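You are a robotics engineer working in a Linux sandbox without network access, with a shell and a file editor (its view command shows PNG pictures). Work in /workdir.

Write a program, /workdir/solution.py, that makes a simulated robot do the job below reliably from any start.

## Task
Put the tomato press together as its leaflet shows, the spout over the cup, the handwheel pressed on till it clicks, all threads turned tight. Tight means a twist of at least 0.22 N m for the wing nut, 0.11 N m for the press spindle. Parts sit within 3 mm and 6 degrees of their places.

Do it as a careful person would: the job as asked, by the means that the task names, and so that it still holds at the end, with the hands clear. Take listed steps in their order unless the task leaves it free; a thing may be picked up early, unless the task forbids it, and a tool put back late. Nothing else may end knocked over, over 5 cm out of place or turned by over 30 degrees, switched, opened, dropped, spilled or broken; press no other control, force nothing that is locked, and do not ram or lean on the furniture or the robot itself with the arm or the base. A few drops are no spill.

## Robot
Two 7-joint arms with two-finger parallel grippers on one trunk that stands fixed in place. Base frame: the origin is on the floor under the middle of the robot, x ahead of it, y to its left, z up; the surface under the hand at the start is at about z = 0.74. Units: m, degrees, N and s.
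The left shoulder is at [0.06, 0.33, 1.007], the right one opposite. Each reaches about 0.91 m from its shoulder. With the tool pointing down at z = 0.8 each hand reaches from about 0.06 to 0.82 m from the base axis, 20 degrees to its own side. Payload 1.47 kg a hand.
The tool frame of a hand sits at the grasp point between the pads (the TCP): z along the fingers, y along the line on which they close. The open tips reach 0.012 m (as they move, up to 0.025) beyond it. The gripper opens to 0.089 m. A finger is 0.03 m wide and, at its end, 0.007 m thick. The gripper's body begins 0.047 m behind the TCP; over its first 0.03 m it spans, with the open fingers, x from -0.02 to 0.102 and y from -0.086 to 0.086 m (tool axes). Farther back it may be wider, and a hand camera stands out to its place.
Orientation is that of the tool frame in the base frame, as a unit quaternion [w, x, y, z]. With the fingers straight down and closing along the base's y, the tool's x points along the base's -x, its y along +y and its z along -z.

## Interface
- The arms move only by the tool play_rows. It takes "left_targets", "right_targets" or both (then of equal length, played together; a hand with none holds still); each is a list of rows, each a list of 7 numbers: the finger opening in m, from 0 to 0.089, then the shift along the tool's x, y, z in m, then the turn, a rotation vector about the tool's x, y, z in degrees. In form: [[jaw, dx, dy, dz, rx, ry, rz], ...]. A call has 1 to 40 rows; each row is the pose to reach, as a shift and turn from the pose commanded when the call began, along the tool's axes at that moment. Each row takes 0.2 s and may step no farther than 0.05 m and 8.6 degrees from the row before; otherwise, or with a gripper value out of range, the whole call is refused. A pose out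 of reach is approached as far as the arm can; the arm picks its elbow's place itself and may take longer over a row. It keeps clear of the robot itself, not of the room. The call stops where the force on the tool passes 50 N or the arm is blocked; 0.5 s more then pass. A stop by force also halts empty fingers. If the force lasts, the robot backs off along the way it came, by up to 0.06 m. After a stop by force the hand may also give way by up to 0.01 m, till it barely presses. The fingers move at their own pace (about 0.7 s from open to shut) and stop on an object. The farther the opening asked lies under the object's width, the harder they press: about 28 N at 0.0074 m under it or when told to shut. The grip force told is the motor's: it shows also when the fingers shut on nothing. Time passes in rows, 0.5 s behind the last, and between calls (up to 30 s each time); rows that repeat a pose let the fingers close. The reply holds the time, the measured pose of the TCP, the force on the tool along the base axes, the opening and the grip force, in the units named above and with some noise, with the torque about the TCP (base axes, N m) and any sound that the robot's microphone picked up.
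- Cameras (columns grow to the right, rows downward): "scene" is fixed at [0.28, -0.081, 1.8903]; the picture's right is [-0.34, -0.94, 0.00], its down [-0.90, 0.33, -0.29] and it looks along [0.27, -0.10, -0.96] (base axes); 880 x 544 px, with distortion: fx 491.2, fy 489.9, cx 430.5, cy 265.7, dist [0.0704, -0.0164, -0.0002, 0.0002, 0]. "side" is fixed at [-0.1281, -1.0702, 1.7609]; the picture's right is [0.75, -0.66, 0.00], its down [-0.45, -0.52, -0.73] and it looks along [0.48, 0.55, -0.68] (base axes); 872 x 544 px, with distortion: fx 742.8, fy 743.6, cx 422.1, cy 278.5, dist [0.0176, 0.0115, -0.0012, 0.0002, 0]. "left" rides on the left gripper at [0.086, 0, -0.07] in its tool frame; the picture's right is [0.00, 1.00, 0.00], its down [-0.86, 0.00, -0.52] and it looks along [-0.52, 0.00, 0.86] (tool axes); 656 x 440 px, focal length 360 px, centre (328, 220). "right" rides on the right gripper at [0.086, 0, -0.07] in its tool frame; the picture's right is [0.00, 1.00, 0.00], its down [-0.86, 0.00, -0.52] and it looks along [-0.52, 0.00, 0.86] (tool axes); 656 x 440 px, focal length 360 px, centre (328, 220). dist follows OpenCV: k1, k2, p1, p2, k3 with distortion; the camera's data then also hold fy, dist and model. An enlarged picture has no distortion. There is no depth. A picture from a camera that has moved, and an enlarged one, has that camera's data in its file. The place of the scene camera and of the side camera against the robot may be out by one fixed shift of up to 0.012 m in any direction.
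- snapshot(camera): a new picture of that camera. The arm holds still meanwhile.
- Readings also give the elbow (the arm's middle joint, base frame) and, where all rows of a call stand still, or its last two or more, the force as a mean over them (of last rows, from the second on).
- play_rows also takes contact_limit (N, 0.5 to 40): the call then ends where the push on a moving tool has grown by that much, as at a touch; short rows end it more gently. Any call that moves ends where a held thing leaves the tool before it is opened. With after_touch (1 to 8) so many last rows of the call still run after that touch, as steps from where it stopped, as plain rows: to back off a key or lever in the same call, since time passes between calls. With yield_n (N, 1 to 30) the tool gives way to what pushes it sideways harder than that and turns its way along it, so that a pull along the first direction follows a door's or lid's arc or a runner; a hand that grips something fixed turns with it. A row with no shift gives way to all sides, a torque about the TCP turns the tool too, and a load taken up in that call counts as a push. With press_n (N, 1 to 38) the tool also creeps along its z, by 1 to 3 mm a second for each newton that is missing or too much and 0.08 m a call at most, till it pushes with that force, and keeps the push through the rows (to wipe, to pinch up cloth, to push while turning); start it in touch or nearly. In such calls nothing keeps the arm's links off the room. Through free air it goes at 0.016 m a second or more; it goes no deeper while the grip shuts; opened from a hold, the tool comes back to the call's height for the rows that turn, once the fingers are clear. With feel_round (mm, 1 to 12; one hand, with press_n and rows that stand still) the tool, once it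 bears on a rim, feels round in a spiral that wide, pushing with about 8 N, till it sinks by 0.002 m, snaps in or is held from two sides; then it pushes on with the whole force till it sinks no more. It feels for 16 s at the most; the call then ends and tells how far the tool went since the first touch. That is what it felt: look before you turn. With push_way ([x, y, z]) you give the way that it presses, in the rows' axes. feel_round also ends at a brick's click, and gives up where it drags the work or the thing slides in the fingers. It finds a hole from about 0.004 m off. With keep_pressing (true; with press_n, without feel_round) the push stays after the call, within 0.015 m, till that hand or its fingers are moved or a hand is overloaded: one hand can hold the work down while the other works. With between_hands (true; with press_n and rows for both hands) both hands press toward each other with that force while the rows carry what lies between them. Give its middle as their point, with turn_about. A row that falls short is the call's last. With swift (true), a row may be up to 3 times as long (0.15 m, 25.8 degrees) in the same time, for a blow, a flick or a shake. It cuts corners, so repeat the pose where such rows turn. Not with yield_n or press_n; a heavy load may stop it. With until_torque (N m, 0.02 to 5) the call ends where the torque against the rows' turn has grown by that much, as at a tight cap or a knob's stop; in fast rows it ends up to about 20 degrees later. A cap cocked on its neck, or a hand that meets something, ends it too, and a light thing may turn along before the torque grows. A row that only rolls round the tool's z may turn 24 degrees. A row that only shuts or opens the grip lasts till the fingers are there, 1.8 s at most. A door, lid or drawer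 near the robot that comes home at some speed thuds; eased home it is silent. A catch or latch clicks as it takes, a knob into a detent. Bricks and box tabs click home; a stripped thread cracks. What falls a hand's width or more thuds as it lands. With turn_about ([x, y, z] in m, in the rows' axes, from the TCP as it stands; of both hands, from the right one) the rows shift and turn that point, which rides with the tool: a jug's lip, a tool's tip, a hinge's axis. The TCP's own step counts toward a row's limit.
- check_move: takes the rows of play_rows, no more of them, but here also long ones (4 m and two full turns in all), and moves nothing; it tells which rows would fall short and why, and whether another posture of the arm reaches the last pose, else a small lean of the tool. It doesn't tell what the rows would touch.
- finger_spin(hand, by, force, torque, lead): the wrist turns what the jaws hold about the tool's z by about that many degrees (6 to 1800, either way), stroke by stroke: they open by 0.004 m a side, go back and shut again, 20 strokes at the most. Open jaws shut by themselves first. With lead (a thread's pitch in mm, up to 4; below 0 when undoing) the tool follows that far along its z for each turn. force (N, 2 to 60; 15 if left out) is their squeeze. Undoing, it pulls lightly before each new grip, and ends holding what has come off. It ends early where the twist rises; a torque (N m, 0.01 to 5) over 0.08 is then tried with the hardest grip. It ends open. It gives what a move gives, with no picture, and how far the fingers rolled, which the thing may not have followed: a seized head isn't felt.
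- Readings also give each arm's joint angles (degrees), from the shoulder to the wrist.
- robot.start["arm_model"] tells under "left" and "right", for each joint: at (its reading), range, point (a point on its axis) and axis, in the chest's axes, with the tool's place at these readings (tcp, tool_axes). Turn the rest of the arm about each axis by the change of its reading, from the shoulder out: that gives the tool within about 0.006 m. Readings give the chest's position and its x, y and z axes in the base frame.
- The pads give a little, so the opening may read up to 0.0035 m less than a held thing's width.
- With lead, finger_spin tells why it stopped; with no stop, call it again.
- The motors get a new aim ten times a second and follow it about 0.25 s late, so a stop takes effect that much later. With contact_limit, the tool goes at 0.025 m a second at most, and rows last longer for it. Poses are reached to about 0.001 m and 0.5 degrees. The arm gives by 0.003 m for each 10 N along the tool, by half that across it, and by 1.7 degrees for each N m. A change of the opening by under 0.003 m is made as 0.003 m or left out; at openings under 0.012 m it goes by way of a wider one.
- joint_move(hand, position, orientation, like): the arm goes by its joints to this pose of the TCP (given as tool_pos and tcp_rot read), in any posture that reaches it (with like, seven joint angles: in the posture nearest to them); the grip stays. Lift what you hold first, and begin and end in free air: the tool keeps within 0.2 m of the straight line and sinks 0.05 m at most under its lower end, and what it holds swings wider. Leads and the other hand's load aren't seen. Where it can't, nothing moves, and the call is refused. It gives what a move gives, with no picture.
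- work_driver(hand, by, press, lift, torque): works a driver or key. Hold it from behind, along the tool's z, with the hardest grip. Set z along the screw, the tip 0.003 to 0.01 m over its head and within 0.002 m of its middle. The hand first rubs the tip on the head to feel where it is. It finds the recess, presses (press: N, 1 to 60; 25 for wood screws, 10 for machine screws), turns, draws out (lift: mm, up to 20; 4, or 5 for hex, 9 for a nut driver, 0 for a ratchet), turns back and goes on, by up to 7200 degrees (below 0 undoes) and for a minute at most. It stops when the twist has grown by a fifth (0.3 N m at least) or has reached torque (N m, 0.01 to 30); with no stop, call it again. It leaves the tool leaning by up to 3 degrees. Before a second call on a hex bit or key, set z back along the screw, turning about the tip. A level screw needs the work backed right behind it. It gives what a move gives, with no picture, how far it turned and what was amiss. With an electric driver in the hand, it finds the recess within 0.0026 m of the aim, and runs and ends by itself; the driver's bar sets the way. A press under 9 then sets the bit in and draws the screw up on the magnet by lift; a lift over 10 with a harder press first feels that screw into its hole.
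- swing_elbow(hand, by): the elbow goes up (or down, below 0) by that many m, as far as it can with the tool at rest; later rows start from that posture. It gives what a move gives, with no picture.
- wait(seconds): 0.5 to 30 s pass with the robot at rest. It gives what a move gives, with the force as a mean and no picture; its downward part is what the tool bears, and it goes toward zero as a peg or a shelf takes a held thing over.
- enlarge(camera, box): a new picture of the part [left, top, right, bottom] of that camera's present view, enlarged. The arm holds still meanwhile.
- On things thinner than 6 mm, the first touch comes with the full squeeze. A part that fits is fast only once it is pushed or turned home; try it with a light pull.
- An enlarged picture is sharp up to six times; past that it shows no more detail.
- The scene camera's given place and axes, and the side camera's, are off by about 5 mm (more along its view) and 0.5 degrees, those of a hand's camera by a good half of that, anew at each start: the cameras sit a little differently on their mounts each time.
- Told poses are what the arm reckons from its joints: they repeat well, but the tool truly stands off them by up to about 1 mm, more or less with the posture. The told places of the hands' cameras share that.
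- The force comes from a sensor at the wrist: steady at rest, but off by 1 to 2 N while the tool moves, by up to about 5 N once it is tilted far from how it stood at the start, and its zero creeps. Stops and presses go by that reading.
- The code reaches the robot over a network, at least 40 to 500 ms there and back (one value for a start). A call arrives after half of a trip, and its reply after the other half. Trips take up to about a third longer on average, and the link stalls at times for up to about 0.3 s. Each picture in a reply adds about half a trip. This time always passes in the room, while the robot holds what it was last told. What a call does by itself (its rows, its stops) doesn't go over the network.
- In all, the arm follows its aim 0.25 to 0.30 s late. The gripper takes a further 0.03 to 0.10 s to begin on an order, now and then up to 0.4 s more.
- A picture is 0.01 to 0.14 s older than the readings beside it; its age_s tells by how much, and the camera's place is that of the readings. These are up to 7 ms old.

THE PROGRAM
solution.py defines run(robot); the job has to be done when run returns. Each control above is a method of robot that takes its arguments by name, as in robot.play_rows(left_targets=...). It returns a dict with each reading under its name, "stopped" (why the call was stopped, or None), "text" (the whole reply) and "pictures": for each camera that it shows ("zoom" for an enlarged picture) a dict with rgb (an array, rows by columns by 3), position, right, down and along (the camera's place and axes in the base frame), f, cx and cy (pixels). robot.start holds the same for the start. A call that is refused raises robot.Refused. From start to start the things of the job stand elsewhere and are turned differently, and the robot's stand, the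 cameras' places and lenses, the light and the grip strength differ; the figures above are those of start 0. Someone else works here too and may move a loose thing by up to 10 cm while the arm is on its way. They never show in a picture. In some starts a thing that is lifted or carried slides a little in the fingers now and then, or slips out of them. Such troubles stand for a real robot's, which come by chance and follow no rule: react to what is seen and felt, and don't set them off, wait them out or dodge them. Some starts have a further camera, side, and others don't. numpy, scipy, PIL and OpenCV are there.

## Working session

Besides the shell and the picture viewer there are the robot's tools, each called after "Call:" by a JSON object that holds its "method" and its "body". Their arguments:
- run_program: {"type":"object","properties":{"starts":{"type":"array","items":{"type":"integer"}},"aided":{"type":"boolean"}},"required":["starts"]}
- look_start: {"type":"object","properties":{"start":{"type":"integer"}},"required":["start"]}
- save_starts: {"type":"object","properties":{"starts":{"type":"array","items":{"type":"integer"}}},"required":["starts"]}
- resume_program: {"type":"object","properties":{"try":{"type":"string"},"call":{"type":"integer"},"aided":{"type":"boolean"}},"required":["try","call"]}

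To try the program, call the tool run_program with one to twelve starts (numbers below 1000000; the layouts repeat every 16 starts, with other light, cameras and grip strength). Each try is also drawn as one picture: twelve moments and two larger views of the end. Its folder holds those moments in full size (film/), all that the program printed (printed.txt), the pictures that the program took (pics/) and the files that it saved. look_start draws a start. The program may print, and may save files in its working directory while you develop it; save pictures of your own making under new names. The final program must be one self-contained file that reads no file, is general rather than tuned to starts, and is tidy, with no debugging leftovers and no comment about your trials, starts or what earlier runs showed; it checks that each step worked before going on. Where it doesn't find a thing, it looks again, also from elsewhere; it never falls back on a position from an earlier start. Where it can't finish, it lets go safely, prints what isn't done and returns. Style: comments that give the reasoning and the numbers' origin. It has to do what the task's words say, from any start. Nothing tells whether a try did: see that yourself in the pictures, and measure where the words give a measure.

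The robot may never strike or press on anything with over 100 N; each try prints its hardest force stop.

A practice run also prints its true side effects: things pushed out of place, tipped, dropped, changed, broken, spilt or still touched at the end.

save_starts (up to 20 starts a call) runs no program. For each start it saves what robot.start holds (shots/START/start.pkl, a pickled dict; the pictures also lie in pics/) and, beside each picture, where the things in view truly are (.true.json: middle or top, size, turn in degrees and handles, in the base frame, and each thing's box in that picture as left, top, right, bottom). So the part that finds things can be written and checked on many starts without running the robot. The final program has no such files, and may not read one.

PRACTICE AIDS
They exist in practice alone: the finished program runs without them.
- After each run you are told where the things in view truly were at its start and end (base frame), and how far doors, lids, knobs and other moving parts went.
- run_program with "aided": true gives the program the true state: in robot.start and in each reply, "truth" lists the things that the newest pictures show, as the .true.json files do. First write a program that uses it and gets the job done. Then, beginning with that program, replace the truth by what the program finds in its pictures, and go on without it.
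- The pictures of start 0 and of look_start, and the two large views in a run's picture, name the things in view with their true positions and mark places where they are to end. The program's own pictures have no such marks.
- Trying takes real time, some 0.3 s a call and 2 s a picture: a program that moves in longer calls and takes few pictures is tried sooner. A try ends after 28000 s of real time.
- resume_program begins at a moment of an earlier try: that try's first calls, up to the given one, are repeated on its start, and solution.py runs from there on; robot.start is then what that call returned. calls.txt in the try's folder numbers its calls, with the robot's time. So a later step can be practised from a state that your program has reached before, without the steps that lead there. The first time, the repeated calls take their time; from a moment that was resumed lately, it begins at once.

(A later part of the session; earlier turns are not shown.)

```bash
cd /workdir; cat src/g_find.py
```

```text
# ---------------------------------------------------------------------------------------------
# What is where on the bench.
# ---------------------------------------------------------------------------------------------
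TOPS = (0.0, 11.0, 21.5)   # what a part may come to lie on: the table, the base plate and the rack
SURE_SHARE = 0.85          # no wrong lie of a part has this share of its edges in the right places


def paint_of(views, kind, frame):
    """'red', 'yellow', 'grey' or 'wood', from the hue of the part's faces against that of the table.

    Measured so, red paint lies over 0.8 in the red channel, the yellow pad under -1.2 in the blue
    one, and steel, white and black have about 0.85 more blue than red; the limits lie halfway."""
    inward = 0.3 * (lean_of(frame) > 45)   # seen from the side, a rim is the part's very outline
    points = apply(frame, kind.face[:, :3] * (1 - inward) + kind.middle * inward)
    hues = np.vstack([sample(view.colour, view.project(points[shown])) - view.hand.table_colour
                      for view in views if (shown := view.shows(points)).any()] or [np.zeros(3)])
    _, red, blue = np.median(hues, 0)
    return 'red' if red > 0.55 and blue > -0.8 else 'yellow' if blue < -0.7 else 'grey' if blue - red > 0.3 else 'wood'


def fit_resting(views, kind, frame, reaches):
    """Measure a part that keeps its height and its lean: (pose, share)."""
    middle = apply(frame, kind.middle)
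    about_middle = shifted(frame, -middle)
    turns = kind.repeat or lean_of(frame) > 0
    return fit(views, kind.edges_at(frame),
               lambda x: upright(*(middle + (x[0], x[1], 0)), x[2] if turns else 0) @ about_middle, (5, 5, 8), reaches)


def fit_freely(views, kind, frame):
    """Measure a part that may lie any way, in pictures from several sides: (pose, share)."""
    middle = apply(frame, kind.middle)
    about_middle = shifted(frame, -middle)
    frame, share = fit(views, kind.all_edges, lambda x: pose(middle + x[:3], x[3:]) @ about_middle, (5, 5, 5, 10, 10, 10),
                       (4, 3, 2, 1.2, 0.7, 0.5, 0.4))
    middle, lean = apply(frame, kind.middle), lean_of(frame)
    if not kind.repeat:   # a round part's y is made level, so that grips can close along it
        frame = upright(*middle, heading(frame[:3, 2])) @ pose(turn=(0, lean, 0)) @ pose(-kind.middle)
    # Within the pictures' error of 2 mm it is taken to rest flat, which is known more exactly.
    for rest in (kind.lying(each, top) for each in (kind.rests[0], 180) for top in (kind.shelf, 0)):
        if np.hypot(np.radians(lean - lean_of(rest)) * kind.radius, middle[2] - apply(rest, kind.middle)[2]) < 2:
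            yaw = heading(frame[:3, 1]) - 90
            return fit_resting(views, kind, upright(*middle[:2], 0, yaw) @ rest, (1, 0.6, 0.4))[0], share
    return frame, share


def pad_edges(opening):
    """The end and the far side of both pads, in the tool frame."""
    y, z = opening / 2, tip_length(opening) - 1.25
    return both_sides(line((11, y, z), (-11, y, z), step=0.7), line((-14.45, y, z - 4), (-14.45, y, z - 26), step=0.7))


def fit_camera(hand, views, of_pads):
    """Work out how the camera really sits on the gripper, and return the base's pose in this arm's readings.

    From afar a shift of the camera looks much like a turn, which leaves it up to 1 mm off. The pads
    are near and tell the shift; the turn about them is then found from the base once more."""
    pivot = pose(apply(inv(CAMERA_MOUNT), (0, 0, 0)))
    base, tool = np.eye(4), hand.to_world @ of_pads.told @ inv(CAMERA_MOUNT)

    def base_for(x):
        hand.mount_error = mount @ pivot @ pose(x[4:7], x[7:]) @ inv(pivot)
        return upright(*x[:4]) @ base

    def tool_for(x):
        hand.mount_error = mount @ pose(x)
        return tool

    mount = hand.mount_error
    base, share = fit(views, BASE.edges, base_for, (5, 5, 2, 1, 4, 4, 4, 0.3, 0.3, 0.3), (9, 7, 7, 5, 4, 3, 2, 1.2, 0.7, 0.5))
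    log('calibrated', hand.side, share, base[:3, 3], yaw_of(base), hand.mount_error[:3, 3], turn_vector(hand.mount_error))  #DBG
    mount = hand.mount_error
    _, pad_share = fit([of_pads], pad_edges(of_pads.opening), tool_for, (2, 2, 2), (2, 1.2, 0.7, 0.4, 0.2))
    mount = hand.mount_error
    base, share = fit(views, BASE.edges, base_for, (2, 2, 2, 1, 0.03, 0.03, 0.03, 0.3, 0.3, 0.3))
    log('   with pads', pad_share, share, base[:3, 3], yaw_of(base), hand.mount_error[:3, 3], turn_vector(hand.mount_error))  #DBG
    if share < 0.3 or pad_share < 0.4:
        hand.mount_error = np.eye(4)
        raise Trouble(f'the {hand.side} camera does not make out the base and the fingers')
    return base


class Bench:
    """The things seen so far, and the ways to find them with the hands' cameras."""

    def __init__(self, robot):
        self.hands = [Hand(robot, side) for side in ('left', 'right')]
        self.parts = []

    def others(self, part):
        return [other for other in self.parts if other is not part]

    def obstacles(self, but=None):
        return Obstacles(self.others(but), ROOM)

    def park(self, hand):
        if norm((hand.pose - hand.home)[:3, 3]) > 20:
            hand.travel(hand.home, self.obstacles())

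    def make_room_for(self, hand):
        for other in self.hands:
            if other is not hand:
                self.park(other)

    def nearer_hand(self, part):
        hand = min(self.hands, key=lambda each: norm(part.middle - each.shoulder))
        self.make_room_for(hand)
        return hand

    def find_base(self):
        """Find the base in a wide picture; its frame becomes the world frame."""
        for hand in self.hands:   # the wrists may start at the end of their range, and have to unwind
            hand.go(raised(hand.pose, max(0, SWING_HEIGHT - hand.pose[2, 3])))
        for hand in self.hands:
            hand.swing_to(hand.home)
        unknown = Obstacles([], [block((280, 2000), (-2000, 2000), (0, 290))])
        for (x, y), hand in itertools.product(((600, 100), (480, 250)), self.hands):
            hand.travel(hand.within_reach(aimed_at((x, y * hand.sign, 500), 0, tool_turn(0, 35))), unknown)
            view = hand.picture()
            hand.table_colour = np.median(view.colour[::4, ::4], (0, 1))
            sweep = Sweep([view], (x, 0), np.array([350, 500]), 3)
            for score, frame in sweep.peaks(BASE.edges[::2], turned_rests(BASE, np.eye(4))[::2], 3, 60):
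                frame, share = fit_resting([view], BASE, frame, (6, 4, 3, 2))
                log('base?', score, share, frame[:3, 3], yaw_of(frame), paint_of([view], BASE, frame))  #DBG
                if score > BASE.score and paint_of([view], BASE, frame) == BASE.paint:
                    for each in self.hands:
                        each.to_world = inv(frame)
                    self.parts = [Part(BASE, np.eye(4), mounted=True)]
                    return
            hand.travel(hand.home, unknown)
        raise Trouble('the base of the press is nowhere to be seen')

    def calibrate(self, hand):
        """Measure the base from six sides; the fits of rod and hole leave about 1 mm for all errors."""
        self.make_room_for(hand)
        target, views = np.array([-20, 0, 100.0]), []
        bearing = hand.bearing(target)
        for yaw, tilt, side in ((0, 0, 0), (-80, 25, 0), (-40, 40, 30), (0, 50, 0), (40, 40, -30), (80, 25, 0)):
            turn = upright(yaw=side) @ pose(turn=(0, -tilt, 0)) @ tool_turn(yaw - side)
            for more_tilt in range(0, 61, 5):
                tool = aimed_at(target, 340, upright(yaw=bearing) @ pose(turn=(0, -more_tilt, 0)) @ turn)
                if hand.reach_left(tool) > 10:
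                    break
            hand.travel(hand.within_reach(raised(tool, max(0, 260 - tool[2, 3]))), self.obstacles())
            hand.go(hand.pose, hold=1)
            views.append(hand.close_up(BASE.edges[:, :3], 12))
            if not yaw and tilt:   # here the black pads stand out against the table
                of_pads = hand.close_up(apply(hand.pose, pad_edges(hand.opening)[:, :3]), 12)
        hand.to_world = inv(fit_camera(hand, views, of_pads)) @ hand.to_world

    def overview(self, hand, shift):
        """Pictures straight down from 450 mm over this hand's half of the work area."""
        self.make_room_for(hand)
        views = []
        for x, y in ((-190, 120), (110, 120), (110, 380), (-190, 380)):
            tool = aimed_at((x + shift[0], y * hand.sign + shift[1], 450), 0, tool_turn(0, 31))
            hand.travel(hand.within_reach(tool), self.obstacles())
            hand.go(hand.pose, hold=1)
            views += hand.quarters()
        hand.table_colour = np.median([view.colour[::8, ::8].copy() for view in views], (0, 1, 2))
        return views

    def sightings(self, sweep, views, part, lies, least_score):
        """Poses that a sweep suggests for a part lying in one of these ways, the likeliest first.
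        It must have its own colour, and stand on something that is not taken up by another thing."""
        kind, found = part.kind, []
        taken = self.obstacles(part)
        for lie in lies:
            found += sweep.peaks(kind.edges_at(lie)[::2], turned_rests(kind, lie), 6, max(12, kind.radius / 3))
        for score, frame in sorted(found, key=lambda entry: -entry[0]):
            if score > least_score and taken.clearance(np.append(kind.foot(frame) + 2 * UP, 0)[None]) > 0 \
                    and (len(lies) == 1 or taken.clearance(placed_balls(frame, kind.outline)) < 4) \
                    and paint_of(views, kind, frame) == kind.paint:
                log(f'    {kind.name} score {score:.2f} at {apply(frame, kind.middle).round()} lean {lean_of(frame):.0f}')  #DBG
                yield frame

    def survey(self, views, doubted):
        """Find what is not known yet and lies the way it is laid out."""
        fine, coarse = (Sweep(views, (0, 0), WORK_AREA + 20, cell) for cell in (1.25, 2.5))
        for kind in (LEAFLET, RACK, *LOOSE_KINDS):
            while self.lacks(kind) and kind is not doubted:
                part = Part(kind, kind.usual, mounted=kind in (LEAFLET, RACK))
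                frame = next(self.sightings(coarse if kind.radius > 80 else fine, views, part, [kind.usual], kind.score), None)
                if frame is None:
                    break
                part.pose = fit_resting(views, kind, frame, (2.5, 1.5, 1))[0]
                self.parts.append(part)
        log('survey', [(p.kind.name, p.middle[:2].round().tolist(), round(yaw_of(p.pose))) for p in self.parts])  #DBG

    def lacks(self, kind):
        return sum(part.kind is kind for part in self.parts) < kind.count

    def take_stock(self, views=None, doubted=None):
        """Find all loose things afresh. If some are not seen, look again from other places.
        Those of the doubted kind may have fallen, and count as found only after a close look."""
        for shift in ((0, 0), (-70, -60), (70, 60)):
            views = views or [view for hand in self.hands for view in self.overview(hand, shift)]
            if shift == (0, 0):
                self.parts = [part for part in self.parts if part.mounted]
            self.survey(views, doubted)
            for kind in LOOSE_KINDS:
                while self.lacks(kind) and self.search(part := Part(kind, kind.usual), views, WORK_AREA + 20):
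                    self.parts.append(part)
            if not any(self.lacks(kind) for kind in (LEAFLET, RACK, *LOOSE_KINDS)):
                return
            views = None

    def get_bearings(self):
        if not self.parts:
            self.find_base()
        views = []
        for hand in self.hands:
            self.calibrate(hand)
            views += self.overview(hand, (0, 0))
        self.take_stock(views)

    def view_from(self, hand, point, distance, turn):
        """Bring the camera about `distance` from a point, which then lies in the part of the picture
        that the fingers leave free."""
        obstacles, tool = self.obstacles(), aimed_at(point, distance, turn, 8)
        hand.jaws = OPEN
        balls = gripper_balls(OPEN, tip_length(OPEN))
        for rise in range(0, 300, 15):
            goal = hand.within_reach(raised(tool, rise))
            joints = hand.posture(goal)
            if joints is not None and obstacles.clearance(np.vstack([placed_balls(goal, balls), hand.arm_balls(joints)])) > 25:
                break
        hand.travel(goal, obstacles)
        hand.go(hand.pose, hold=1)

    def inspect(self, part, again=True):
        """Measure a loose part from three sides, however it lies. Tells whether it is about where it was."""
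        kind, hand, aim = part.kind, self.nearer_hand(part), part.middle
        near, views = norm((aim - hand.shoulder)[:2]) < 520, []   # there, fingers tilted outward would fold the arm up
        for roll, tilt in ((20, 15), (0, -10 if near else 40), (-20, 15)):
            turn = upright(yaw=hand.bearing(aim)) @ pose(turn=(roll, 0, 0)) @ tool_turn(0, tilt)
            self.view_from(hand, aim, max(175, 2.2 * (kind.radius + 20)), turn)
            views.append(hand.close_up([aim], kind.radius + 20))
        note('inspect', kind=kind.name, pose=part.pose, others=[(p.kind.name, p.pose) for p in self.others(part)])  #DBG
        frame, share = fit_freely(views, kind, part.pose)
        if share < SURE_SHARE:
            sweep = Sweep(views, aim, kind.radius + 25, 2.0 if kind.radius > 50 else 1.0)
            starts = self.sightings(sweep, views, part, kind.lies({*TOPS, kind.shelf, round(kind.foot(part.pose)[2])}), 0.15)
            fits = [fit_freely(views, kind, start) for start in itertools.islice(starts, 10)]
            frame, share = max((frame, share), *fits, (frame, 0), key=lambda found: found[1])
        log(f'  seen {kind.name} share {share:.2f} moved by {(apply(frame, kind.middle) - aim).round(1)} lean {lean_of(frame):.1f} foot {kind.foot(frame).round(1)}')  #DBG
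        shot(views[1], kind, frame, 'look')  #DBG
        if share < 0.8 * kind.score:
            return False
        part.pose = frame
        # Far from where it was expected, the pictures may have cut it off.
        return self.inspect(part, False) if again and norm(part.middle - aim) > 20 else True

    def search(self, part, views, half):
        """Look closely at the likeliest places for a part that these wide pictures show round its last one."""
        kind, last, tried = part.kind, part.pose, []
        sweep = Sweep(views, part.middle, half, 2.5 if kind.radius > 50 else 1.25)
        for part.pose in self.sightings(sweep, views, part, kind.lies({*TOPS, kind.shelf}), 0.2):
            if len(tried) < 4 and all(norm((part.middle - place)[:2]) > 20 for place in tried):
                tried.append(part.middle)
                if self.inspect(part):
                    return True
        part.pose = last
        return False

    def locate(self, part):
        """Measure a part where it was, or else search as far round as someone may have moved it, 100 mm."""
        if self.inspect(part):
            return True
        hand, half = self.nearer_hand(part), part.kind.radius + 135
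        self.view_from(hand, part.middle, 2.2 * half, tool_turn(hand.bearing(part.middle), 20))
        return self.search(part, hand.quarters(), half)

    def sits(self, hand, part, goal, least_share=0.3):
        """See whether the part sits within 3 mm of `goal`, from up to three sides, and note it if so."""
        kind, middle = part.kind, apply(goal, part.kind.middle)
        for swing in (0, 60, -60):
            self.view_from(hand, middle, max(175, 2.5 * kind.radius), tool_turn(hand.bearing(middle) + swing, 20))
            view = hand.close_up(apply(goal, kind.edges[:, :3]), 8)
            turns = range(0, 180, 10) if kind is NUT else (0,)
            frame, share = max((fit_resting([view], kind, goal @ upright(yaw=turn), (3, 2, 1.2, 0.7, 0.4)) for turn in turns),
                               key=lambda found: found[1])
            log(f' mounted {kind.name} share {share:.2f} off {(frame - goal)[:3, 3].round(1)} yaw {wrap(yaw_of(frame) - yaw_of(goal)):.1f}')  #DBG
            shot(view, kind, frame, 'done')  #DBG
            if share > least_share and norm((frame - goal)[:3, 3]) < 3:
                part.pose, part.mounted = frame, True
                return True
        return False
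```

```bash
cd /workdir; cat src/h_job.py
```

```text
# ---------------------------------------------------------------------------------------------
# The job.
# ---------------------------------------------------------------------------------------------
@dataclass
class Thread:
    pitch: float
    torque: float    # the twist aimed for in N m: twice what counts as tight, since the reading chatters
    hold: float      # the finger tips' height over the part's origin while they turn it,
    width: float     # what they hold there,
    gap: float       # and the opening that clears the part on the way back


@dataclass
class Step:
    kind: Kind
    place: tuple      # where the part's origin comes to rest when it is lowered
    entry: float      # how far over that place it first meets what takes it
    push: float       # the force that counts as a touch: more would turn the part in an off-centre grip
    drop: float = 0   # it is let go this much higher, where the fingers would otherwise touch down first
    thread: Thread = None


# The leaflet's order. Heights follow from the parts' sizes, stacked on the pedestal or the base plate.
STEPS = (
    Step(CUP, (RING_X, 0, 12), 4, 3), Step(SIEVE, (RING_X, 0, 56), 14, 3, 8),
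    Step(PAN, (0, 0, 80), ROD_TOP - 80, 2), Step(TRAY, (0, 0, 84), 4, 2), Step(BASKET, (0, 0, 88), 13, 2),
    Step(PLATE, (0, 0, 88), 71, 4), Step(PAD, (0, 0, 164), 7, 6),
    *(Step(TUBE, (0, y, 84), ROD_TOP - 84, 6) for y in (ROD_Y, -ROD_Y)),
    Step(BEAM, (0, 0, 188), ROD_TOP - 188, 4),
    *(Step(WASHER, (0, y, 204), ROD_TOP - 204, 3, 5.5) for y in (ROD_Y, -ROD_Y)),
    *(Step(NUT, (0, y, 213.5), 1, 4, thread=Thread(1.5, 0.44, 13.2, 4, 52)) for y in (ROD_Y, -ROD_Y)),
    Step(SPINDLE, (0, 0, 202.5), 2, 4, thread=Thread(4, 0.22, 45.5, 30, 40)), Step(WHEEL, (0, 0, 239.7), 12, 3))
THREAD_TURNS = 5                        # from where nut or spindle takes to where it seats: 7.5 and 20 mm
RUBS = (1.0, 1.0, 1.6, 1.6, 2.4, 3.2)   # radii of the circles that search for a hole; parts have about 1 mm of play
TRIES = 5                               # for each step
MOST_SLIDE = 20                         # a part that slides farther drops out of the deepest grip


def about_pads(hand, motion):
    """A motion about the middle of the pads' grip, 8 mm behind the tips, in the tool frame."""
    centre = upright(z=tip_length(hand.opening) - 8)
    return centre @ motion @ inv(centre)


def fit_held(view, kind, tool, held):
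    """The pose of a held part in the tool frame as this picture shows it, and how far it has slid down.

    The pads fix it sideways, better than a picture can; only a thin wall lets it sag that way.
    Changes within the picture's error, 2 mm or 2 degrees, are ignored."""
    fits, found = [], np.zeros(6)

    def held_for(x):
        return about_pads(view.hand, pose(x[:3] - (start + x[3]) * tool[2, :3], (x[4], x[5], 0))) @ held

    def frame_for(x):
        found[:] = x
        return tool @ held_for(x)

    for start in range(0, MOST_SLIDE + 1, 4):
        _, share = fit([view], kind.all_edges, frame_for, (0.6, 0.5, 0.6, 3, 4 if view.opening < 10 else 0.1, 4),
                       (3, 2, 1.2, 0.7, 0.4))
        slide = start + found[3]
        changed = abs(slide) > 2 or norm(found[4:]) > 2
        fits.append((share - 0.1 * (abs(slide) > 2), held_for(found * (1, 0, 1, 1, 1, 1)) if changed else held, slide))
        log(f'     start {start} share {share:.2f} slide {slide:.1f} x {found.round(1)}')  #DBG
    return max(fits, key=lambda entry: entry[0])[1:]


class Job(Bench):
    def __init__(self, robot):
        super().__init__(robot)
        self.troubles = (Trouble, robot.Refused)
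        self.in_hand = None   # the move under way and its part
        self.gripped = None   # that part's pose in the tool frame when it was taken,
        self.held = None      # and as last seen
        self.attempt = 0      # how many tries of the present step have failed

    def take(self, move, part):
        """Grip and lift a part that has just been measured. Tells whether it still was there."""
        hand, grip, kind = move.hand, move.grip, part.kind
        part.pose = move.start
        hand.set_jaws(grip.gap)
        hand.travel(raised(part.pose @ grip.tool, LIFT), self.obstacles(), feel=True)
        hand.go(hand.pose, hold=1)
        # A last look from just above, where the camera's own errors count least.
        view = hand.close_up(apply(part.pose, kind.edges_at(part.pose)[:, :3]), 5)
        frame, share = fit_resting([view], kind, part.pose, (2, 1.2, 0.7, 0.4))
        log(f'  low look share {share:.2f} shift {(frame - part.pose)[:3, 3].round(1)}')  #DBG
        shot(view, kind, frame, 'low')  #DBG
        if share < 0.25 or norm((frame - part.pose)[:3, 3]) > 3:
            hand.go(hand.within_reach(raised(hand.pose, LIFT), 2), pace=15)   # the jaws may open wide only up here
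            return False
        part.pose, tool = frame, frame @ grip.tool
        tool = meddle(self, move, part, tool)  #DBG
        hand.mind_elbow(tool, self.obstacles())
        hand.settle(raised(tool, LIFT))
        if hand.move(raised(tool, 2), pace=3, contact_limit=4):
            hand.mishaps.append(tool)
            raise Trouble(f'the fingers met something on their way to the {kind.name}')
        if grip.skims:   # feel for the top that the part lies on
            hand.move(raised(tool, -4), pace=0.6, contact_limit=2)
            log(f'  skim at {(hand.pose - tool)[:3, 3].round(1)} F {hand.force}')  #DBG
            part.pose = raised(part.pose, (hand.pose - tool)[2, 3] + 1.25)
            tool = part.pose @ grip.tool
        else:
            hand.settle(tool)
        miss = (inv(tool) @ hand.pose)[:3, 3] * (1, 0, 1)   # along y the jaws draw the part to their middle
        hand.set_jaws(grip.width - 8)                       # 7.4 mm under the width gives the full squeeze
        log(f'  gripped {hand.opening:.1f} (want {grip.width}) miss {miss.round(1)} force {hand.force.round(1)}')  #DBG
        if not hand.holds(grip.width):
            hand.mishaps.append(tool)
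            raise Trouble(f'the jaws closed to {hand.opening:.0f} mm on the {kind.name}')
        # The pads also set the part square to themselves.
        self.held = pose(-miss) @ inv(grip.tool)
        self.held = about_pads(hand, pose(turn=(np.degrees(np.arcsin(self.held[1, 2])) * np.sign(self.held[2, 2]), 0, 0))) @ self.held
        self.gripped, self.in_hand = self.held, (move, part)
        hand.load = placed_balls(self.held, kind.outline)
        if not move.drag:
            hand.go(raised(tool, LIFT), pace=5)
            if self.measure_held(hand, part) > 3 + self.attempt:
                raise Trouble(f'the {kind.name} has slid too far in the fingers to be carried')
        return True

    def measure_held(self, hand, part):
        """See whether the part has slid or swung in the fingers, and tell by how much it has slid."""
        kind = part.kind
        hand.go(hand.pose, hold=1)
        if not hand.holds(self.in_hand[0].grip.width):
            raise Trouble(f'the {kind.name} is no longer in the fingers')
        points = apply(hand.pose @ self.held, kind.all_edges[:, :3])
        view = hand.close_up(np.vstack([points, points - MOST_SLIDE * UP]), 5)
        note('held', kind=kind.name, held=self.gripped, pose=hand.pose, opening=hand.opening)  #DBG
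        self.held, slide = fit_held(view, kind, hand.pose, self.gripped)
        log(f'  held slide {slide:.1f} width {hand.opening:.1f} F {hand.force.round(1)}')  #DBG
        shot(view, kind, hand.pose @ self.held, 'held')  #DBG
        hand.load = placed_balls(self.held, kind.outline)
        part.pose = hand.pose @ self.held
        return slide

    def carry(self, hand, part, goal):
        """Bring the part to `goal`. As far as the arm reaches, it first stops higher, in case the part has slid."""
        tool = goal @ inv(self.held)
        rise = next((rise for rise in (15, 10, 5) if hand.reach_left(raised(tool, rise)) > 2), 0)
        hand.travel(raised(tool, rise), self.obstacles(part))
        self.measure_held(hand, part)

    def height_over(self, hand, goal):
        return (hand.pose @ self.held - goal)[2, 3]

    def let_go(self, hand, part):
        part.pose = hand.pose @ self.held
        hand.load, self.in_hand, self.held = hand.load[:0], None, None
        hand.set_jaws(hand.opening + RELEASE)
        hand.go(hand.within_reach(raised(hand.pose, LIFT), 2), pace=8)

    def set_down(self, hand, part, spot):
        self.carry(hand, part, raised(spot, LIFT - 15))
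        hand.settle(raised(spot, LIFT - 15) @ inv(self.held), within=0.6)
        hand.move(raised(spot, -4) @ inv(self.held), pace=1.5, contact_limit=2)
        log(f'  set down at {self.height_over(hand, spot):.1f}')  #DBG
        self.let_go(hand, part)
        part.pose = spot

    def insert(self, hand, part, step, goal):
        """Lower the held part onto its mate and down to its seat.

        It may land on a rim, or on the ledge where a rod's thread ends. Then it is rubbed round in
        growing circles under a light push till it sinks, and the aim gives way to the side force."""
        self.carry(hand, part, raised(goal, step.entry + 10))
        hand.mind_elbow(goal @ inv(self.held), self.obstacles(part))
        aim, rubs, last = goal, 0, np.inf
        hand.settle(raised(aim, step.entry + 3) @ inv(self.held))
        free = hand.force
        for _ in range(20):
            heights = [self.height_over(hand, goal)]
            while heights[-1] > (step.drop or -3):
                # The arm stops 0.3 s late, so rows are short wherever a touch is to be expected.
                heights.append(heights[-1] - (4 if step.drop + 12 < heights[-1] < step.entry - 17 else 1.2))
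            stopped = hand.move(*(raised(aim, height) @ inv(self.held) for height in heights), contact_limit=step.push)
            height = self.height_over(hand, goal)
            log(f'  down -> {(hand.pose @ self.held - goal)[:3, 3].round(1)} entry {step.entry:.1f} F {(hand.force - free).round(1)} {stopped and stopped[:70]}')  #DBG
            # Before any rubbing, a picture tells whether it only seems high because it has slid in the fingers.
            if height > step.drop + 2.2 and last == np.inf:
                self.measure_held(hand, part)
                height = self.height_over(hand, goal)
            if height < step.drop + 2.2:
                return
            rubs = rubs + 1 if height > last - 1.5 else 0
            if rubs == len(RUBS):
                break
            last, radius = min(last, height), RUBS[rubs]
            # The arm gives 0.6 mm for each newton. The turn lets either end of a part with two holes find its rod.
            pressed = raised(aim, height - 0.6 * step.push)
            circle = [shifted(pressed, radius * direction(a)) @ upright(yaw=np.degrees(radius / ROD_Y) * direction(a / 1.5)[1])
                      for a in range(0, 765, 45)]
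            stopped = hand.move(*(frame @ inv(self.held) for frame in (pressed, *circle, pressed)), hold=2, contact_limit=15)
            side = (hand.force - free) * (1, 1, 0)
            aim = shifted(aim, (hand.pose @ self.held - aim)[:3, 3] * (1, 1, 0) * (norm(side) > 1.5) + side / 8)
            log(f'  rub {radius} -> {(hand.pose @ self.held - goal)[:3, 3].round(1)} F {(hand.force - free).round(1)} aim {(aim - goal)[:2, 3].round(1)} {stopped and stopped[:70]}')  #DBG
        hand.mishaps.append(goal @ inv(self.gripped))
        hand.move(raised(aim, step.entry + 10) @ inv(self.held), pace=4)
        raise Trouble(f'the {part.kind.name} stops {height:.0f} mm over its seat')

    def turning_range(self, hand, part, goal):
        """How far the held part can be turned either way about its axis at `goal`, to 60 degrees."""
        obstacles, limits = self.obstacles(part), []
        for way in (1, -1):
            for angle in range(0, 61, 5):
                tool = goal @ upright(yaw=way * (angle + 5)) @ inv(self.held)
                joints = hand.posture(tool) if hand.reach_left(raised(tool, 12)) > 3 else None
                if joints is None or abs(hand.twist(tool)) > 150 or obstacles.clearance(hand.arm_balls(joints)) < 10 \
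                        or obstacles.clearance(placed_balls(tool, gripper_balls(OPEN // 2, tip_length(OPEN // 2)))) < 2:
                    break
            limits.append(way * angle)
        return limits

    def start_thread(self, hand, part, step, goal):
        """Set a threaded part on and give it its first turn in the grip that it came in. Returns its pose."""
        first, last = self.turning_range(hand, part, goal)
        log(f'  turning range {first} {last}')  #DBG
        for _ in range(3):
            self.insert(hand, part, step, goal @ upright(yaw=first))
            start = hand.pose @ self.held
            hand.move(*(start @ upright(yaw=-angle) @ inv(self.held) for angle in range(0, first - last + 1, 5)), hold=2,
                      **hand.pushing(step.push))
            height = self.height_over(hand, goal)
            log(f'  turned {(hand.pose @ self.held - goal)[:3, 3].round(1)} F {hand.force} T {hand.torque}')  #DBG
            hand.rest(4, **hand.pushing(step.push, UP))
            log(f'  pulled {(hand.pose @ self.held - goal)[:3, 3].round(1)} F {hand.force} T {hand.torque}')  #DBG
            if self.height_over(hand, goal) < height + 2:   # a light pull does not lift it: the thread has taken
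                return raised(goal, step.thread.pitch * (last - first) / 360) @ upright(yaw=last)
        raise Trouble(f'the thread of the {part.kind.name} does not take')

    def screw_home(self, part, step):
        """Run a started thread down in half turns, with the fingers along its axis, and tighten it."""
        thread, hand = step.thread, self.nearer_hand(part)
        if not self.sits(hand, part, part.pose):
            raise Trouble(f'the {part.kind.name} is not on its thread')

        def tool(above=0.0):
            return hand.over((*step.place[:2], part.pose[2, 3] + thread.hold + above), thread.width, roll)

        def turn_left():
            return 360 * (THREAD_TURNS + (part.pose[2, 3] - step.place[2]) / thread.pitch)

        # Strokes end a quarter turn past the middle of the wrist's range, which leaves room to tighten.
        roll = (hand.bearing(part.middle) - yaw_of(part.pose) + 90) % 180 - 90 if part.kind.repeat else -90
        hand.jaws = thread.gap
        hand.travel(tool(25), self.obstacles())
        log(f'  screw {hand.side} lean {180 - lean_of(tool()):.1f} roll {roll:.0f}')  #DBG
        tight = False
        while not tight and turn_left() > -400:
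            hand.settle(tool(), pace=5, within=0.6)
            start, zero = hand.pose, hand.torque[2]
            hand.set_jaws(thread.width - 8)
            if not hand.holds(thread.width):
                raise Trouble(f'the jaws closed to {hand.opening:.0f} mm on the {part.kind.name}')
            # A free thread takes 0.04 N m. The stop comes 0.3 s late, so the stroke that may meet the seat is slow.
            stopped = hand.roll(90 - roll, 22.5 if turn_left() > 250 else 8, until_torque=0.1, **hand.pushing(3))
            log(f'  stroke left {turn_left():.0f} z {start[2, 3]:.1f} -> {hand.pose[2, 3]:.1f} w {hand.opening:.1f} F {hand.force} T {hand.torque} {stopped and stopped[:60]}')  #DBG
            tight = stopped and hand.tighten(zero + thread.torque)
            stroke = (yaw_of(inv(start) @ hand.pose) + 30) % 360 - 30
            part.pose = part.pose @ upright(z=-thread.pitch * stroke / 360, yaw=-stroke)
            hand.set_jaws(thread.gap)
            if not tight:
                back = 180 * round((roll + stroke) / 180 + 0.1)   # wings look the same after half a turn
                hand.roll(-back)
                roll += stroke - back
        hand.go(hand.within_reach(raised(hand.pose, 25)), pace=8)
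        log(f'  tight {tight} left {turn_left():.0f}')  #DBG
        if not tight or turn_left() > 300:
            raise Trouble(f'the {part.kind.name} ' + ('binds before it seats' if tight else 'does not come tight'))

    def press_home(self, part):
        """Press on the handwheel's hub with the shut fingers, harder and harder till it snaps on."""
        hand, top = self.nearer_hand(part), apply(part.pose, WHEEL_TOP * UP)

        def snapped():
            return any(word in each.heard for each in self.hands for word in ('snap', 'click'))

        hand.jaws = 0.0
        hand.travel(hand.over(top + 15 * UP, 0), self.obstacles())
        hand.settle(hand.over(top + 4 * UP, 0), within=0.6)
        if not hand.move(hand.over(top - 4 * UP, 0), pace=1.2, contact_limit=3):
            raise Trouble('the fingers do not feel the handwheel')
        log(f'  press {hand.side} lean {180 - lean_of(hand.pose):.1f} at {hand.pose[:3, 3]}')  #DBG
        for force in (15, 25, 32, 38):
            hand.rest(10, **hand.pushing(force))
            log(f'  pressed {hand.pose[:3, 3]} F {hand.force} {hand.heard}')  #DBG
            if snapped():
                break
        # press_n ends at 38 N. Plain rows add about 1 N for each mm, and the robot stops them at 50 N.
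        for _ in range(8):
            if snapped() or norm(hand.force) > 46 or hand.move(raised(hand.pose, -1.5), hold=2):
                break
            log(f'  pressed more {hand.pose[:3, 3]} F {hand.force} {hand.heard}')  #DBG
        hand.rest(10, **hand.pushing(1))   # eases off; the arm's aim lies far under the wheel by now
        hand.go(hand.over(top + 25 * UP, 0), pace=8)
        if not snapped():
            raise Trouble('the handwheel has not clicked')

    def put_aside(self, move, part):
        if move.drag:
            # The gripped end rides 3 mm up, so that the fingers stay off the table.
            path = [raised(frame, 3) @ move.grip.tool for frame in trailing(move, *move.drag)]
            move.hand.go(raised(move.hand.pose, 3), *path, pace=8)
            self.let_go(move.hand, part)
            part.pose = move.goal
        else:
            self.set_down(move.hand, part, move.goal)

    def choose(self, kind, goal):
        """The part of this kind to go on with, freshly measured. It may have slipped right into its place."""
        for afresh in (False, True):
            if afresh:
                self.take_stock(doubted=kind)
            loose = [part for part in self.parts if part.kind is kind and not part.mounted]
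            if loose:
                part = min(loose, key=lambda part: norm((part.pose - goal)[:2, 3] * (0.3, 1)))
                if norm((part.pose - goal)[:2, 3]) < 30:
                    part.pose = goal
                if part.pose is goal and self.sits(self.nearer_hand(part), part, goal, 0.5) or self.locate(part):
                    return part
        raise Trouble(f'the {kind.name} is nowhere to be seen')

    def mount(self, step):
        """Fetch a part and put it in its place; a thread is only started. Returns the part."""
        kind, goal = step.kind, upright(*step.place)
        goals = [raised(goal, step.drop) @ upright(yaw=yaw) for yaw in (range(0, 180, 15) if kind is NUT else (0,))]
        for hand in self.hands:
            hand.heard = ''
        for _ in range(6):
            part = self.choose(kind, goal)
            if part.mounted:
                return part
            move = plan_next(self.hands, part, goals, step.entry - step.drop + 10, self.others(part))
            if move is None:
                raise Trouble(f'neither hand finds a way to take the {kind.name}')
            log(f' plan {kind.name} {move.hand.side} cost {move.cost:.1f} tilt {180 - lean_of(move.start @ move.grip.tool):.0f}/{180 - lean_of(move.goal @ move.grip.tool):.0f} at {move.grip.tool[:3, 3].round()} goal {move.goal[:3, 3].round()} lean {lean_of(move.goal):.0f}')  #DBG
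            self.make_room_for(move.hand)
            if not self.take(move, part):
                continue
            if move.aside:
                self.put_aside(move, part)
                continue
            goal = raised(move.goal, -step.drop)
            if step.thread:
                goal = self.start_thread(move.hand, part, step, goal)
            else:
                self.insert(move.hand, part, step, goal)
            self.let_go(move.hand, part)
            if not self.sits(move.hand, part, goal):
                raise Trouble(f'the {kind.name} is not seen in its place')
            return part
        raise Trouble(f'the {kind.name} does not come to lie so that it can be mounted')

    def recover(self):
        """After trouble: free the hands. A part that has slipped out is first looked for straight below."""
        for hand in self.hands:
            hand.rest(2)
            if not len(hand.load):
                hand.set_jaws(hand.opening + RELEASE)
                hand.move(hand.within_reach(raised(hand.pose, LIFT), 2), pace=8)
        if self.in_hand:
            move, part = self.in_hand
            if move.hand.holds(move.grip.width) and not move.drag:
                self.set_down(move.hand, part, move.start)
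            else:
                self.let_go(move.hand, part)
                part.pose = shifted(move.start, (part.middle - apply(move.start, part.kind.middle)) * (1, 1, 0))

    def persist(self, action, *arguments):
        """Do something, and after any trouble tidy up and try again."""
        for self.attempt in range(TRIES):
            try:
                if self.attempt:
                    self.recover()
                return action(*arguments)
            except self.troubles as trouble:
                log('TROUBLE', trouble); save(self, f't{_N[0]}')  #DBG
                print(f'Trouble: {trouble}.')
        raise Trouble(f'{TRIES} tries have failed')

    def do(self, step):
        part = self.persist(self.mount, step)
        if step.thread:
            self.persist(self.screw_home, part, step)
        if step.kind is WHEEL:
            self.persist(self.press_home, part)

    def withdraw(self):
        """Put down what may still be in a hand, and take both hands away."""
        if self.in_hand:
            move, part = self.in_hand
            with contextlib.suppress(*self.troubles):
                self.set_down(move.hand, part, move.start)
        for hand in self.hands:
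            with contextlib.suppress(*self.troubles):
                hand.set_jaws(hand.opening + RELEASE)
                self.park(hand)


def run(robot):
    job, left = Job(robot), list(STEPS)
    try:
        job.persist(job.get_bearings)
        while left:
            save(job, len(STEPS) - len(left))  #DBG
            job.do(left[0])
            left.pop(0)
        print('The press is put together.')
    except Trouble as trouble:
        print(f'Giving up: {trouble}. Not done: {", ".join(step.kind.name for step in left)}.')
    job.withdraw()
```

```bash
cd /workdir; ls dev; cat dev/build.sh dev/final.sh dev/harness.py 2>/dev/null | head -220; cat dev/off.py dev/ed.py dev/t6.py; cat dev/sum.sh dev/lg.sh
```

```text
__pycache__
build.sh
corr0_right.npy
ds.py
e1.py
e2.py
e3.py
e4.py
e5.py
e6.py
e9.py
ed.py
f1.py
f2.py
f3.py
final.sh
fix24.pkl
h1.py
h2.py
harness.py
i1.py
i2.py
kin.py
kin0.py
lg.sh
lib0.py
m1.py
m2.py
mem.py
mont.py
off.py
p.py
q.py
src_025
sum.sh
t1.py
t2.py
t3.py
t4.py
t5.py
t6.py
t7.py
t8.py
t9.py
tools.py
truth.py
v.py
x1.py
x2.py
x3.py
x4.py
x5.py
x6.py
x7.py
x8.py
#!/bin/bash
# usage: build.sh [resume_state|-] [last_step] [experiment file]
cd /workdir; R=${1:--}; [ "$R" = - ] && R=None || R="'/workdir/runs/$R'"
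{ cat src/[a-h]_*.py; echo "RESUME = $R; LAST = ${2:-99}"; cat dev/harness.py; [ -n "$3" ] && cat $3; } > solution.py; python3 -c "import solution"
#!/bin/bash
# builds the final, self-contained solution.py
cd /workdir; cat src/0_head.py src/[a-h]_*.py | grep -v '#DBG' | cat -s > /tmp/final_raw.py
python3 - <<'PY'
import re
s=open('/tmp/final_raw.py').read()
# two blank lines before top-level definitions and banners
s=re.sub(r'\n\n+(?=(def |class |@|# -{20}.*\n# [A-Z]))', '\n\n\n', s)
s=re.sub(r'(\n    [^\n]*\n)\n(?=[A-Z#])', r'\1\n\n', s) if False else s
open('/workdir/solution.py','w').write(s.rstrip()+'\n')
PY
python3 -c "import solution"; python3 -m pyflakes solution.py 2>/dev/null; wc -l solution.py
import resource, pickle, sys, os, time, traceback
np.set_printoptions(precision=2, suppress=True, linewidth=200)
_T0 = time.time(); _N = [0]; _SH = [0]
def log(*a): print(f'[{_N[0]}]', *[round(float(x), 2) if isinstance(x, (float, np.floating)) else x for x in a], flush=True)
def shot(view, kind, frame, tag):
    im = np.ascontiguousarray(view.rgb[..., ::-1]).copy()
    for x, y in view.project(view.edge_points(kind.edges_at(frame), frame)[0]): cv2.circle(im, (int(round(x)), int(round(y))), 1, (0, 255, 0), -1)
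    cv2.imwrite(f's{_N[0]:04d}_{kind.name.replace(" ", "")}_{tag}.jpg', im)
def note(tag, **kw):
    with open('notes.pkl', 'ab') as f: pickle.dump(dict(tag=tag, call=_N[0], **kw), f)
def meddle(job, move, part, tool): return tool
_view_init = View.__init__
def _noted(s, picture, hand):
    _view_init(s, picture, hand)
    if 'robot' in hand.__dict__ and isinstance(hand.robot, Proxy): note('view', side=hand.side, told=hand.told, opening=hand.opening, to_world=hand.to_world, mount_error=hand.mount_error, table_colour=hand.table_colour, truth=hand.robot.last.get('truth'))
View.__init__ = _noted
class Proxy:
    def __init__(s, robot): s._r = robot; s.start = dict(robot.start); s.Refused = robot.Refused
    def __getattr__(s, name):
        f = getattr(s._r, name)
        def call(**kw):
            r = f(**kw); _N[0] += 1; s.last = r
            if r.get('heard'): log('HEARD', r['heard'])
            if r.get('truth'): s.truth = r['truth']
            return r
        return call
KINDS = {k.name: k for k in (BASE, LEAFLET, RACK, *LOOSE_KINDS)}
_I = [0]
def save(job, i, extra=None):
    if isinstance(i, int): _I[0] = i
    m = job.in_hand and (job.hands.index(job.in_hand[0].hand), job.parts.index(job.in_hand[1]), job.in_hand[0].grip.__dict__, job.in_hand[0].start, job.in_hand[0].goal, job.in_hand[0].drag)
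    st = dict(call=_N[0], step=i, parts=[(p.kind.name, p.pose, p.mounted) for p in job.parts], held=job.held, gripped=job.gripped, extra=extra, index=_I[0], move=m,
              hands=[{k: getattr(h, k) for k in ('to_world', 'mount_error', 'table_colour', 'jaws', 'load', 'focal', 'size')} for h in job.hands])
    pickle.dump(st, open(f'state_{i}.pkl', 'wb')); log(f'STATE {i} call {_N[0]} t {job.hands[0].reply["t"]:.0f}/{job.hands[1].reply["t"]:.0f} cpu {time.process_time():.0f} real {time.time() - _T0:.0f} MB {resource.getrusage(resource.RUSAGE_SELF).ru_maxrss // 1024}')
def restore(robot, path):
    st = pickle.load(open(path, 'rb')); _N[0] = st['call']
    robot.start['pictures'] = {s: dict(f=360, rgb=np.zeros((440, 656, 3))) for s in ('left', 'right')}
    job = Job(robot); job.parts = [Part(KINDS[n], p, m) for n, p, m in st['parts']]; job.held = st["held"]; job.gripped = st.get("gripped", job.held)
    for h, d in zip(job.hands, st['hands']): h.__dict__.update(d)
    m = st.get('move'); _I[0] = st.get('index', 0)
    if m: job.in_hand = Move(0, job.hands[m[0]], Grip(**{"skims": False, **m[2]}), *m[3:]), job.parts[m[1]]
    return job, st
real_run = run
def run(robot):
    sys.stdout = open('log.txt', 'w'); robot = Proxy(robot); job = None
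    try:
        if not RESUME and 'experiment' not in globals(): real_run(robot)
        else:
            if RESUME: job, st = restore(robot, RESUME)
            else: job, st = Job(robot), None; job.get_bearings()
            if 'experiment' in globals(): experiment(job, robot, st)
            else:
                if not isinstance(st['step'], int): job.recover()
                for i in range(st.get('index', st['step']), min(LAST + 1, len(STEPS))):
                    save(job, i); job.do(STEPS[i])
                save(job, i + 1)
                if i == 15: job.withdraw()
    except Exception as e:
        log('EXC', traceback.format_exc() if not isinstance(e, Trouble) else e)
        if job: save(job, 'end')
    log('END real', time.time() - _T0, 'cpu', time.process_time())
    sys.stdout.close(); sys.stdout = sys.__stdout__
"""Offline access to a run's pictures as Views."""
import sys; sys.path.insert(0,'/workdir/dev')
from ds import *
import json, resource
exec(source('a_math','b_arm','c_vision','d_parts','e_plan','f_hand','g_find','h_job'))
RESUME=None; LAST=99
exec(open('/workdir/dev/harness.py').read())
shot=lambda *a:0
class R:
    start=pickle.load(open('/workdir/shots/0/start.pkl','rb')); Refused=RuntimeError
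def load_state(run, n): return restore(R, f'/workdir/runs/{run}/state_{n}.pkl')
def pic(run, n):
    f=sorted(glob.glob(f'/workdir/runs/{run}/pics/{n:03d}_*.png'))[0]
    p=json.load(open(f[:-3]+'json')); p['rgb']=cv2.imread(f)[...,::-1].copy(); return p
def view_of(run, n, hand, opening=89.):
    p=pic(run,n)
    ax=np.array([p['right'],p['down'],p['along']]).T
    hand.told=pose(from_metres(p['position']),Rotation.from_matrix(ax).as_matrix())@inv(CAMERA_MOUNT); hand.opening=opening
    return View(p,hand)
def mem(tag): print(tag,'peak MB',resource.getrusage(resource.RUSAGE_SELF).ru_maxrss//1024,'cpu %.0f'%time.process_time(),flush=True)
def pic_numbers(run):
    """call number -> picture file number"""
    calls=[int(l.split()[0]) for l in open(f'/workdir/runs/{run}/calls.txt') if l.split()[-1] in('enlarge','snapshot')]
    nums=sorted(int(os.path.basename(f).split('_')[0]) for f in glob.glob(f'/workdir/runs/{run}/pics/*.png'))
    nums=[n for n in nums if n]
    return dict(zip(calls[len(calls)-len(nums):],nums))
def survey_views(run, job):
    m=pic_numbers(run); c=sorted(m); quart=[x for x in c if x<95 and (x+1 in m or x-1 in m)]
    return [view_of(run,m[x],job.hands[i>=16]) for i,x in enumerate(quart[:32])]
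def notes(run):
    out=[]
    with open(f'/workdir/runs/{run}/notes.pkl','rb') as f:
        while True:
            try: out.append(pickle.load(f))
            except EOFError: return out
class FakeHand: pass
def noted_view(run, n, m):
    h=FakeHand(); h.__dict__.update({k:n[k] for k in('side','told','opening','to_world','mount_error','table_colour')})
    return View(pic(run,m[n['call']]),h)
def held_cases(runs):
    for run in runs:
        m=pic_numbers(run); up=0; v=None
        for n in notes(run):
            if n['tag']=='view': v=n
            if n['tag']=='meddle': up=n['up']
            if n['tag']=='held': yield run,n,up,(lambda v=v,m=m,run=run: noted_view(run,v,m))
RUNS24=[f'024_start{s}' for s in (49,50,52,53,54,57,58,60,61,63)]
def overlay(view, edges, frames, label='', gamma=0.7):
    im=(255*(view.rgb[...,::-1]/255.)**gamma).astype(np.uint8).copy()
    for frame,col in zip(frames,((0,255,0),(0,0,255),(255,255,0))):
        for x,y in view.project(view.edge_points(edges,frame)[0]): cv2.circle(im,(int(round(x)),int(round(y))),1,col,-1)
    cv2.putText(im,label,(4,16),0,0.55,(255,255,0),1); return im
def grid(ims,cols,w=500):
    ims=[cv2.resize(i,(w,int(w*0.67)),interpolation=cv2.INTER_AREA) for i in ims]; ims+=[0*ims[0]]*(-len(ims)%cols)
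    cv2.imwrite('/workdir/pics/m.png',np.vstack([np.hstack(ims[i:i+cols]) for i in range(0,len(ims),cols)]))
def quiet(): globals().update(log=lambda *a:0, note=lambda *a,**k:0)
def sub(f,a,b):
    f='/workdir/src/'+f+'.py'; s=open(f).read(); assert s.count(a)==1,(f,s.count(a),a); open(f,'w').write(s.replace(a,b))
def cut(f,a,b,new):
    f='/workdir/src/'+f+'.py'; s=open(f).read(); i=s.index(a); j=s.index(b,i) if b else len(s); open(f,'w').write(s[:i]+new+s[j:])
import sys; sys.path.insert(0,'/workdir/dev')
from ds import *
exec(source('a_math','b_arm','c_vision','d_parts','e_plan','f_hand','g_find','h_job'))
log=lambda *a:0
K={'juice cup':CUP,'seed sieve':SIEVE,'juice pan':PAN,'drain tray':TRAY,'press basket':BASKET,'pressing plate':PLATE,'thrust pad':PAD,'spacer tube':TUBE,'crossbeam':BEAM,'washer':WASHER,'wing nut':NUT,'press spindle':SPINDLE,'handwheel':WHEEL}
class R: start=pickle.load(open('/workdir/shots/0/start.pkl','rb'))
def world(l):
    B=TR.BASE[l]-([8,0] if l in(12,14) else 0); hs=[Hand(R,'left'),Hand(R,'right')]
    for h in hs: h.to_world=upright(*-B)
    P=[Part(BASE,np.eye(4)),Part(LEAFLET,upright(*{0:(164,88,0,1.6),2:(165,96),6:(182,91),9:(171,102,0,-2),1:(164,114,0,3.5),3:(168,76),7:(174,129),12:(172,90)}.get(l,(175,115))))]
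    for n,c,y,t in TR.layout(l):
        k=K[n]; x,yy=c[:2]-B; F=upright(x,yy)@k.usual
        if k is PAN: F=upright(x,yy,0,y+90)@upright(12.5)
        if k is BEAM: F=upright(x,yy,0,y+90)
        if k is NUT: F=upright(x,yy,0,y)
        if k is SPINDLE: F=upright(x,yy,0,y-90)@k.usual
        if k is PAD and t: F=upright(x,yy,0,-113)@k.lying(38)
        P.append(Part(k,F))
        if k is WASHER: ry=y+90
    m=np.mean([p.pose[:3,3] for p in P if p.kind is WASHER],0); P.append(Part(RACK,upright(m[0],m[1],0,ry)@upright(54.5)))
    return hs,P
def d(m):
    t=m.start@m.grip.tool; return '%s%.1f/t%d'%(m.hand.side[0],m.cost,180-lean_of(t))
for l in map(int,sys.argv[2:] if __name__=="__main__" else []):
    hs,P=world(l); t=time.time(); o=f'{l}:'
    for s in STEPS:
        k=s.kind; g=upright(*s.place); e=s.entry-s.drop+10
        p=[p for p in P if p.kind is k and not p.mounted][0]; oth=[q for q in P if q is not p]; t1=time.time()
        if sys.argv[1]=='all' or k.name[:4] in sys.argv[1]:
            gs=[raised(g,s.drop)@upright(yaw=a) for a in (range(0,180,15) if k is NUT else [0])]
            o+=' '+k.name[:4]+':'
            for _ in range(3):
                m=plan_next(hs,p,gs,e,oth); o+=d(m) if m else 'NONE'
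                if not m or not m.aside: break
                o+=('[y%d %s]'%(m.grip.tool[1,3],m.drag) if m.drag else '')+'>'; p.pose=m.goal
        p.pose=g; p.mounted=True
        if time.time()-t1>4: o+='(%ds)'%(time.time()-t1)
    print(o,flush=True)
#!/bin/bash
for d in /workdir/runs/$1_start*; do echo "== ${d##*_}"; grep -E 'TROUBLE|HEARD|Giving|END|EXC|Error|left the tool|put together|DROP' $d/log.txt | sed 's/stopped in row/SR/; s/  */ /g' | cut -c1-130; awk '/held slide/{if ($4>2.5||$4<-2.5) printf "slide%s%s ", $1,$4} / rub /{r++} /unwind/{u++} /seen.*moved/{s=$0; sub(/.*by \[/,"",s); split(s,a," "); if (a[1]^2+a[2]^2>25) printf "moved%s%s(%.0f) ", $1,$3,sqrt(a[1]^2+a[2]^2)} /tight True/{printf "tight(%s) ", $5} END{print "rubs",r+0,"unwinds",u+0}' $d/log.txt; done
#!/bin/bash
# lg.sh run_dir from_state [grep -v pattern]
awk -v s="STATE $2 " 'index($0,s){f=1} f' /workdir/runs/$1/log.txt | grep -Ev "${3:-zzzz}" | sed -e 's/stopped in row/SR/; s/ (\(left\|right\) hand): the force on the tool changed.*/ touch/' -e 's/  */ /g' | cut -c1-170
```

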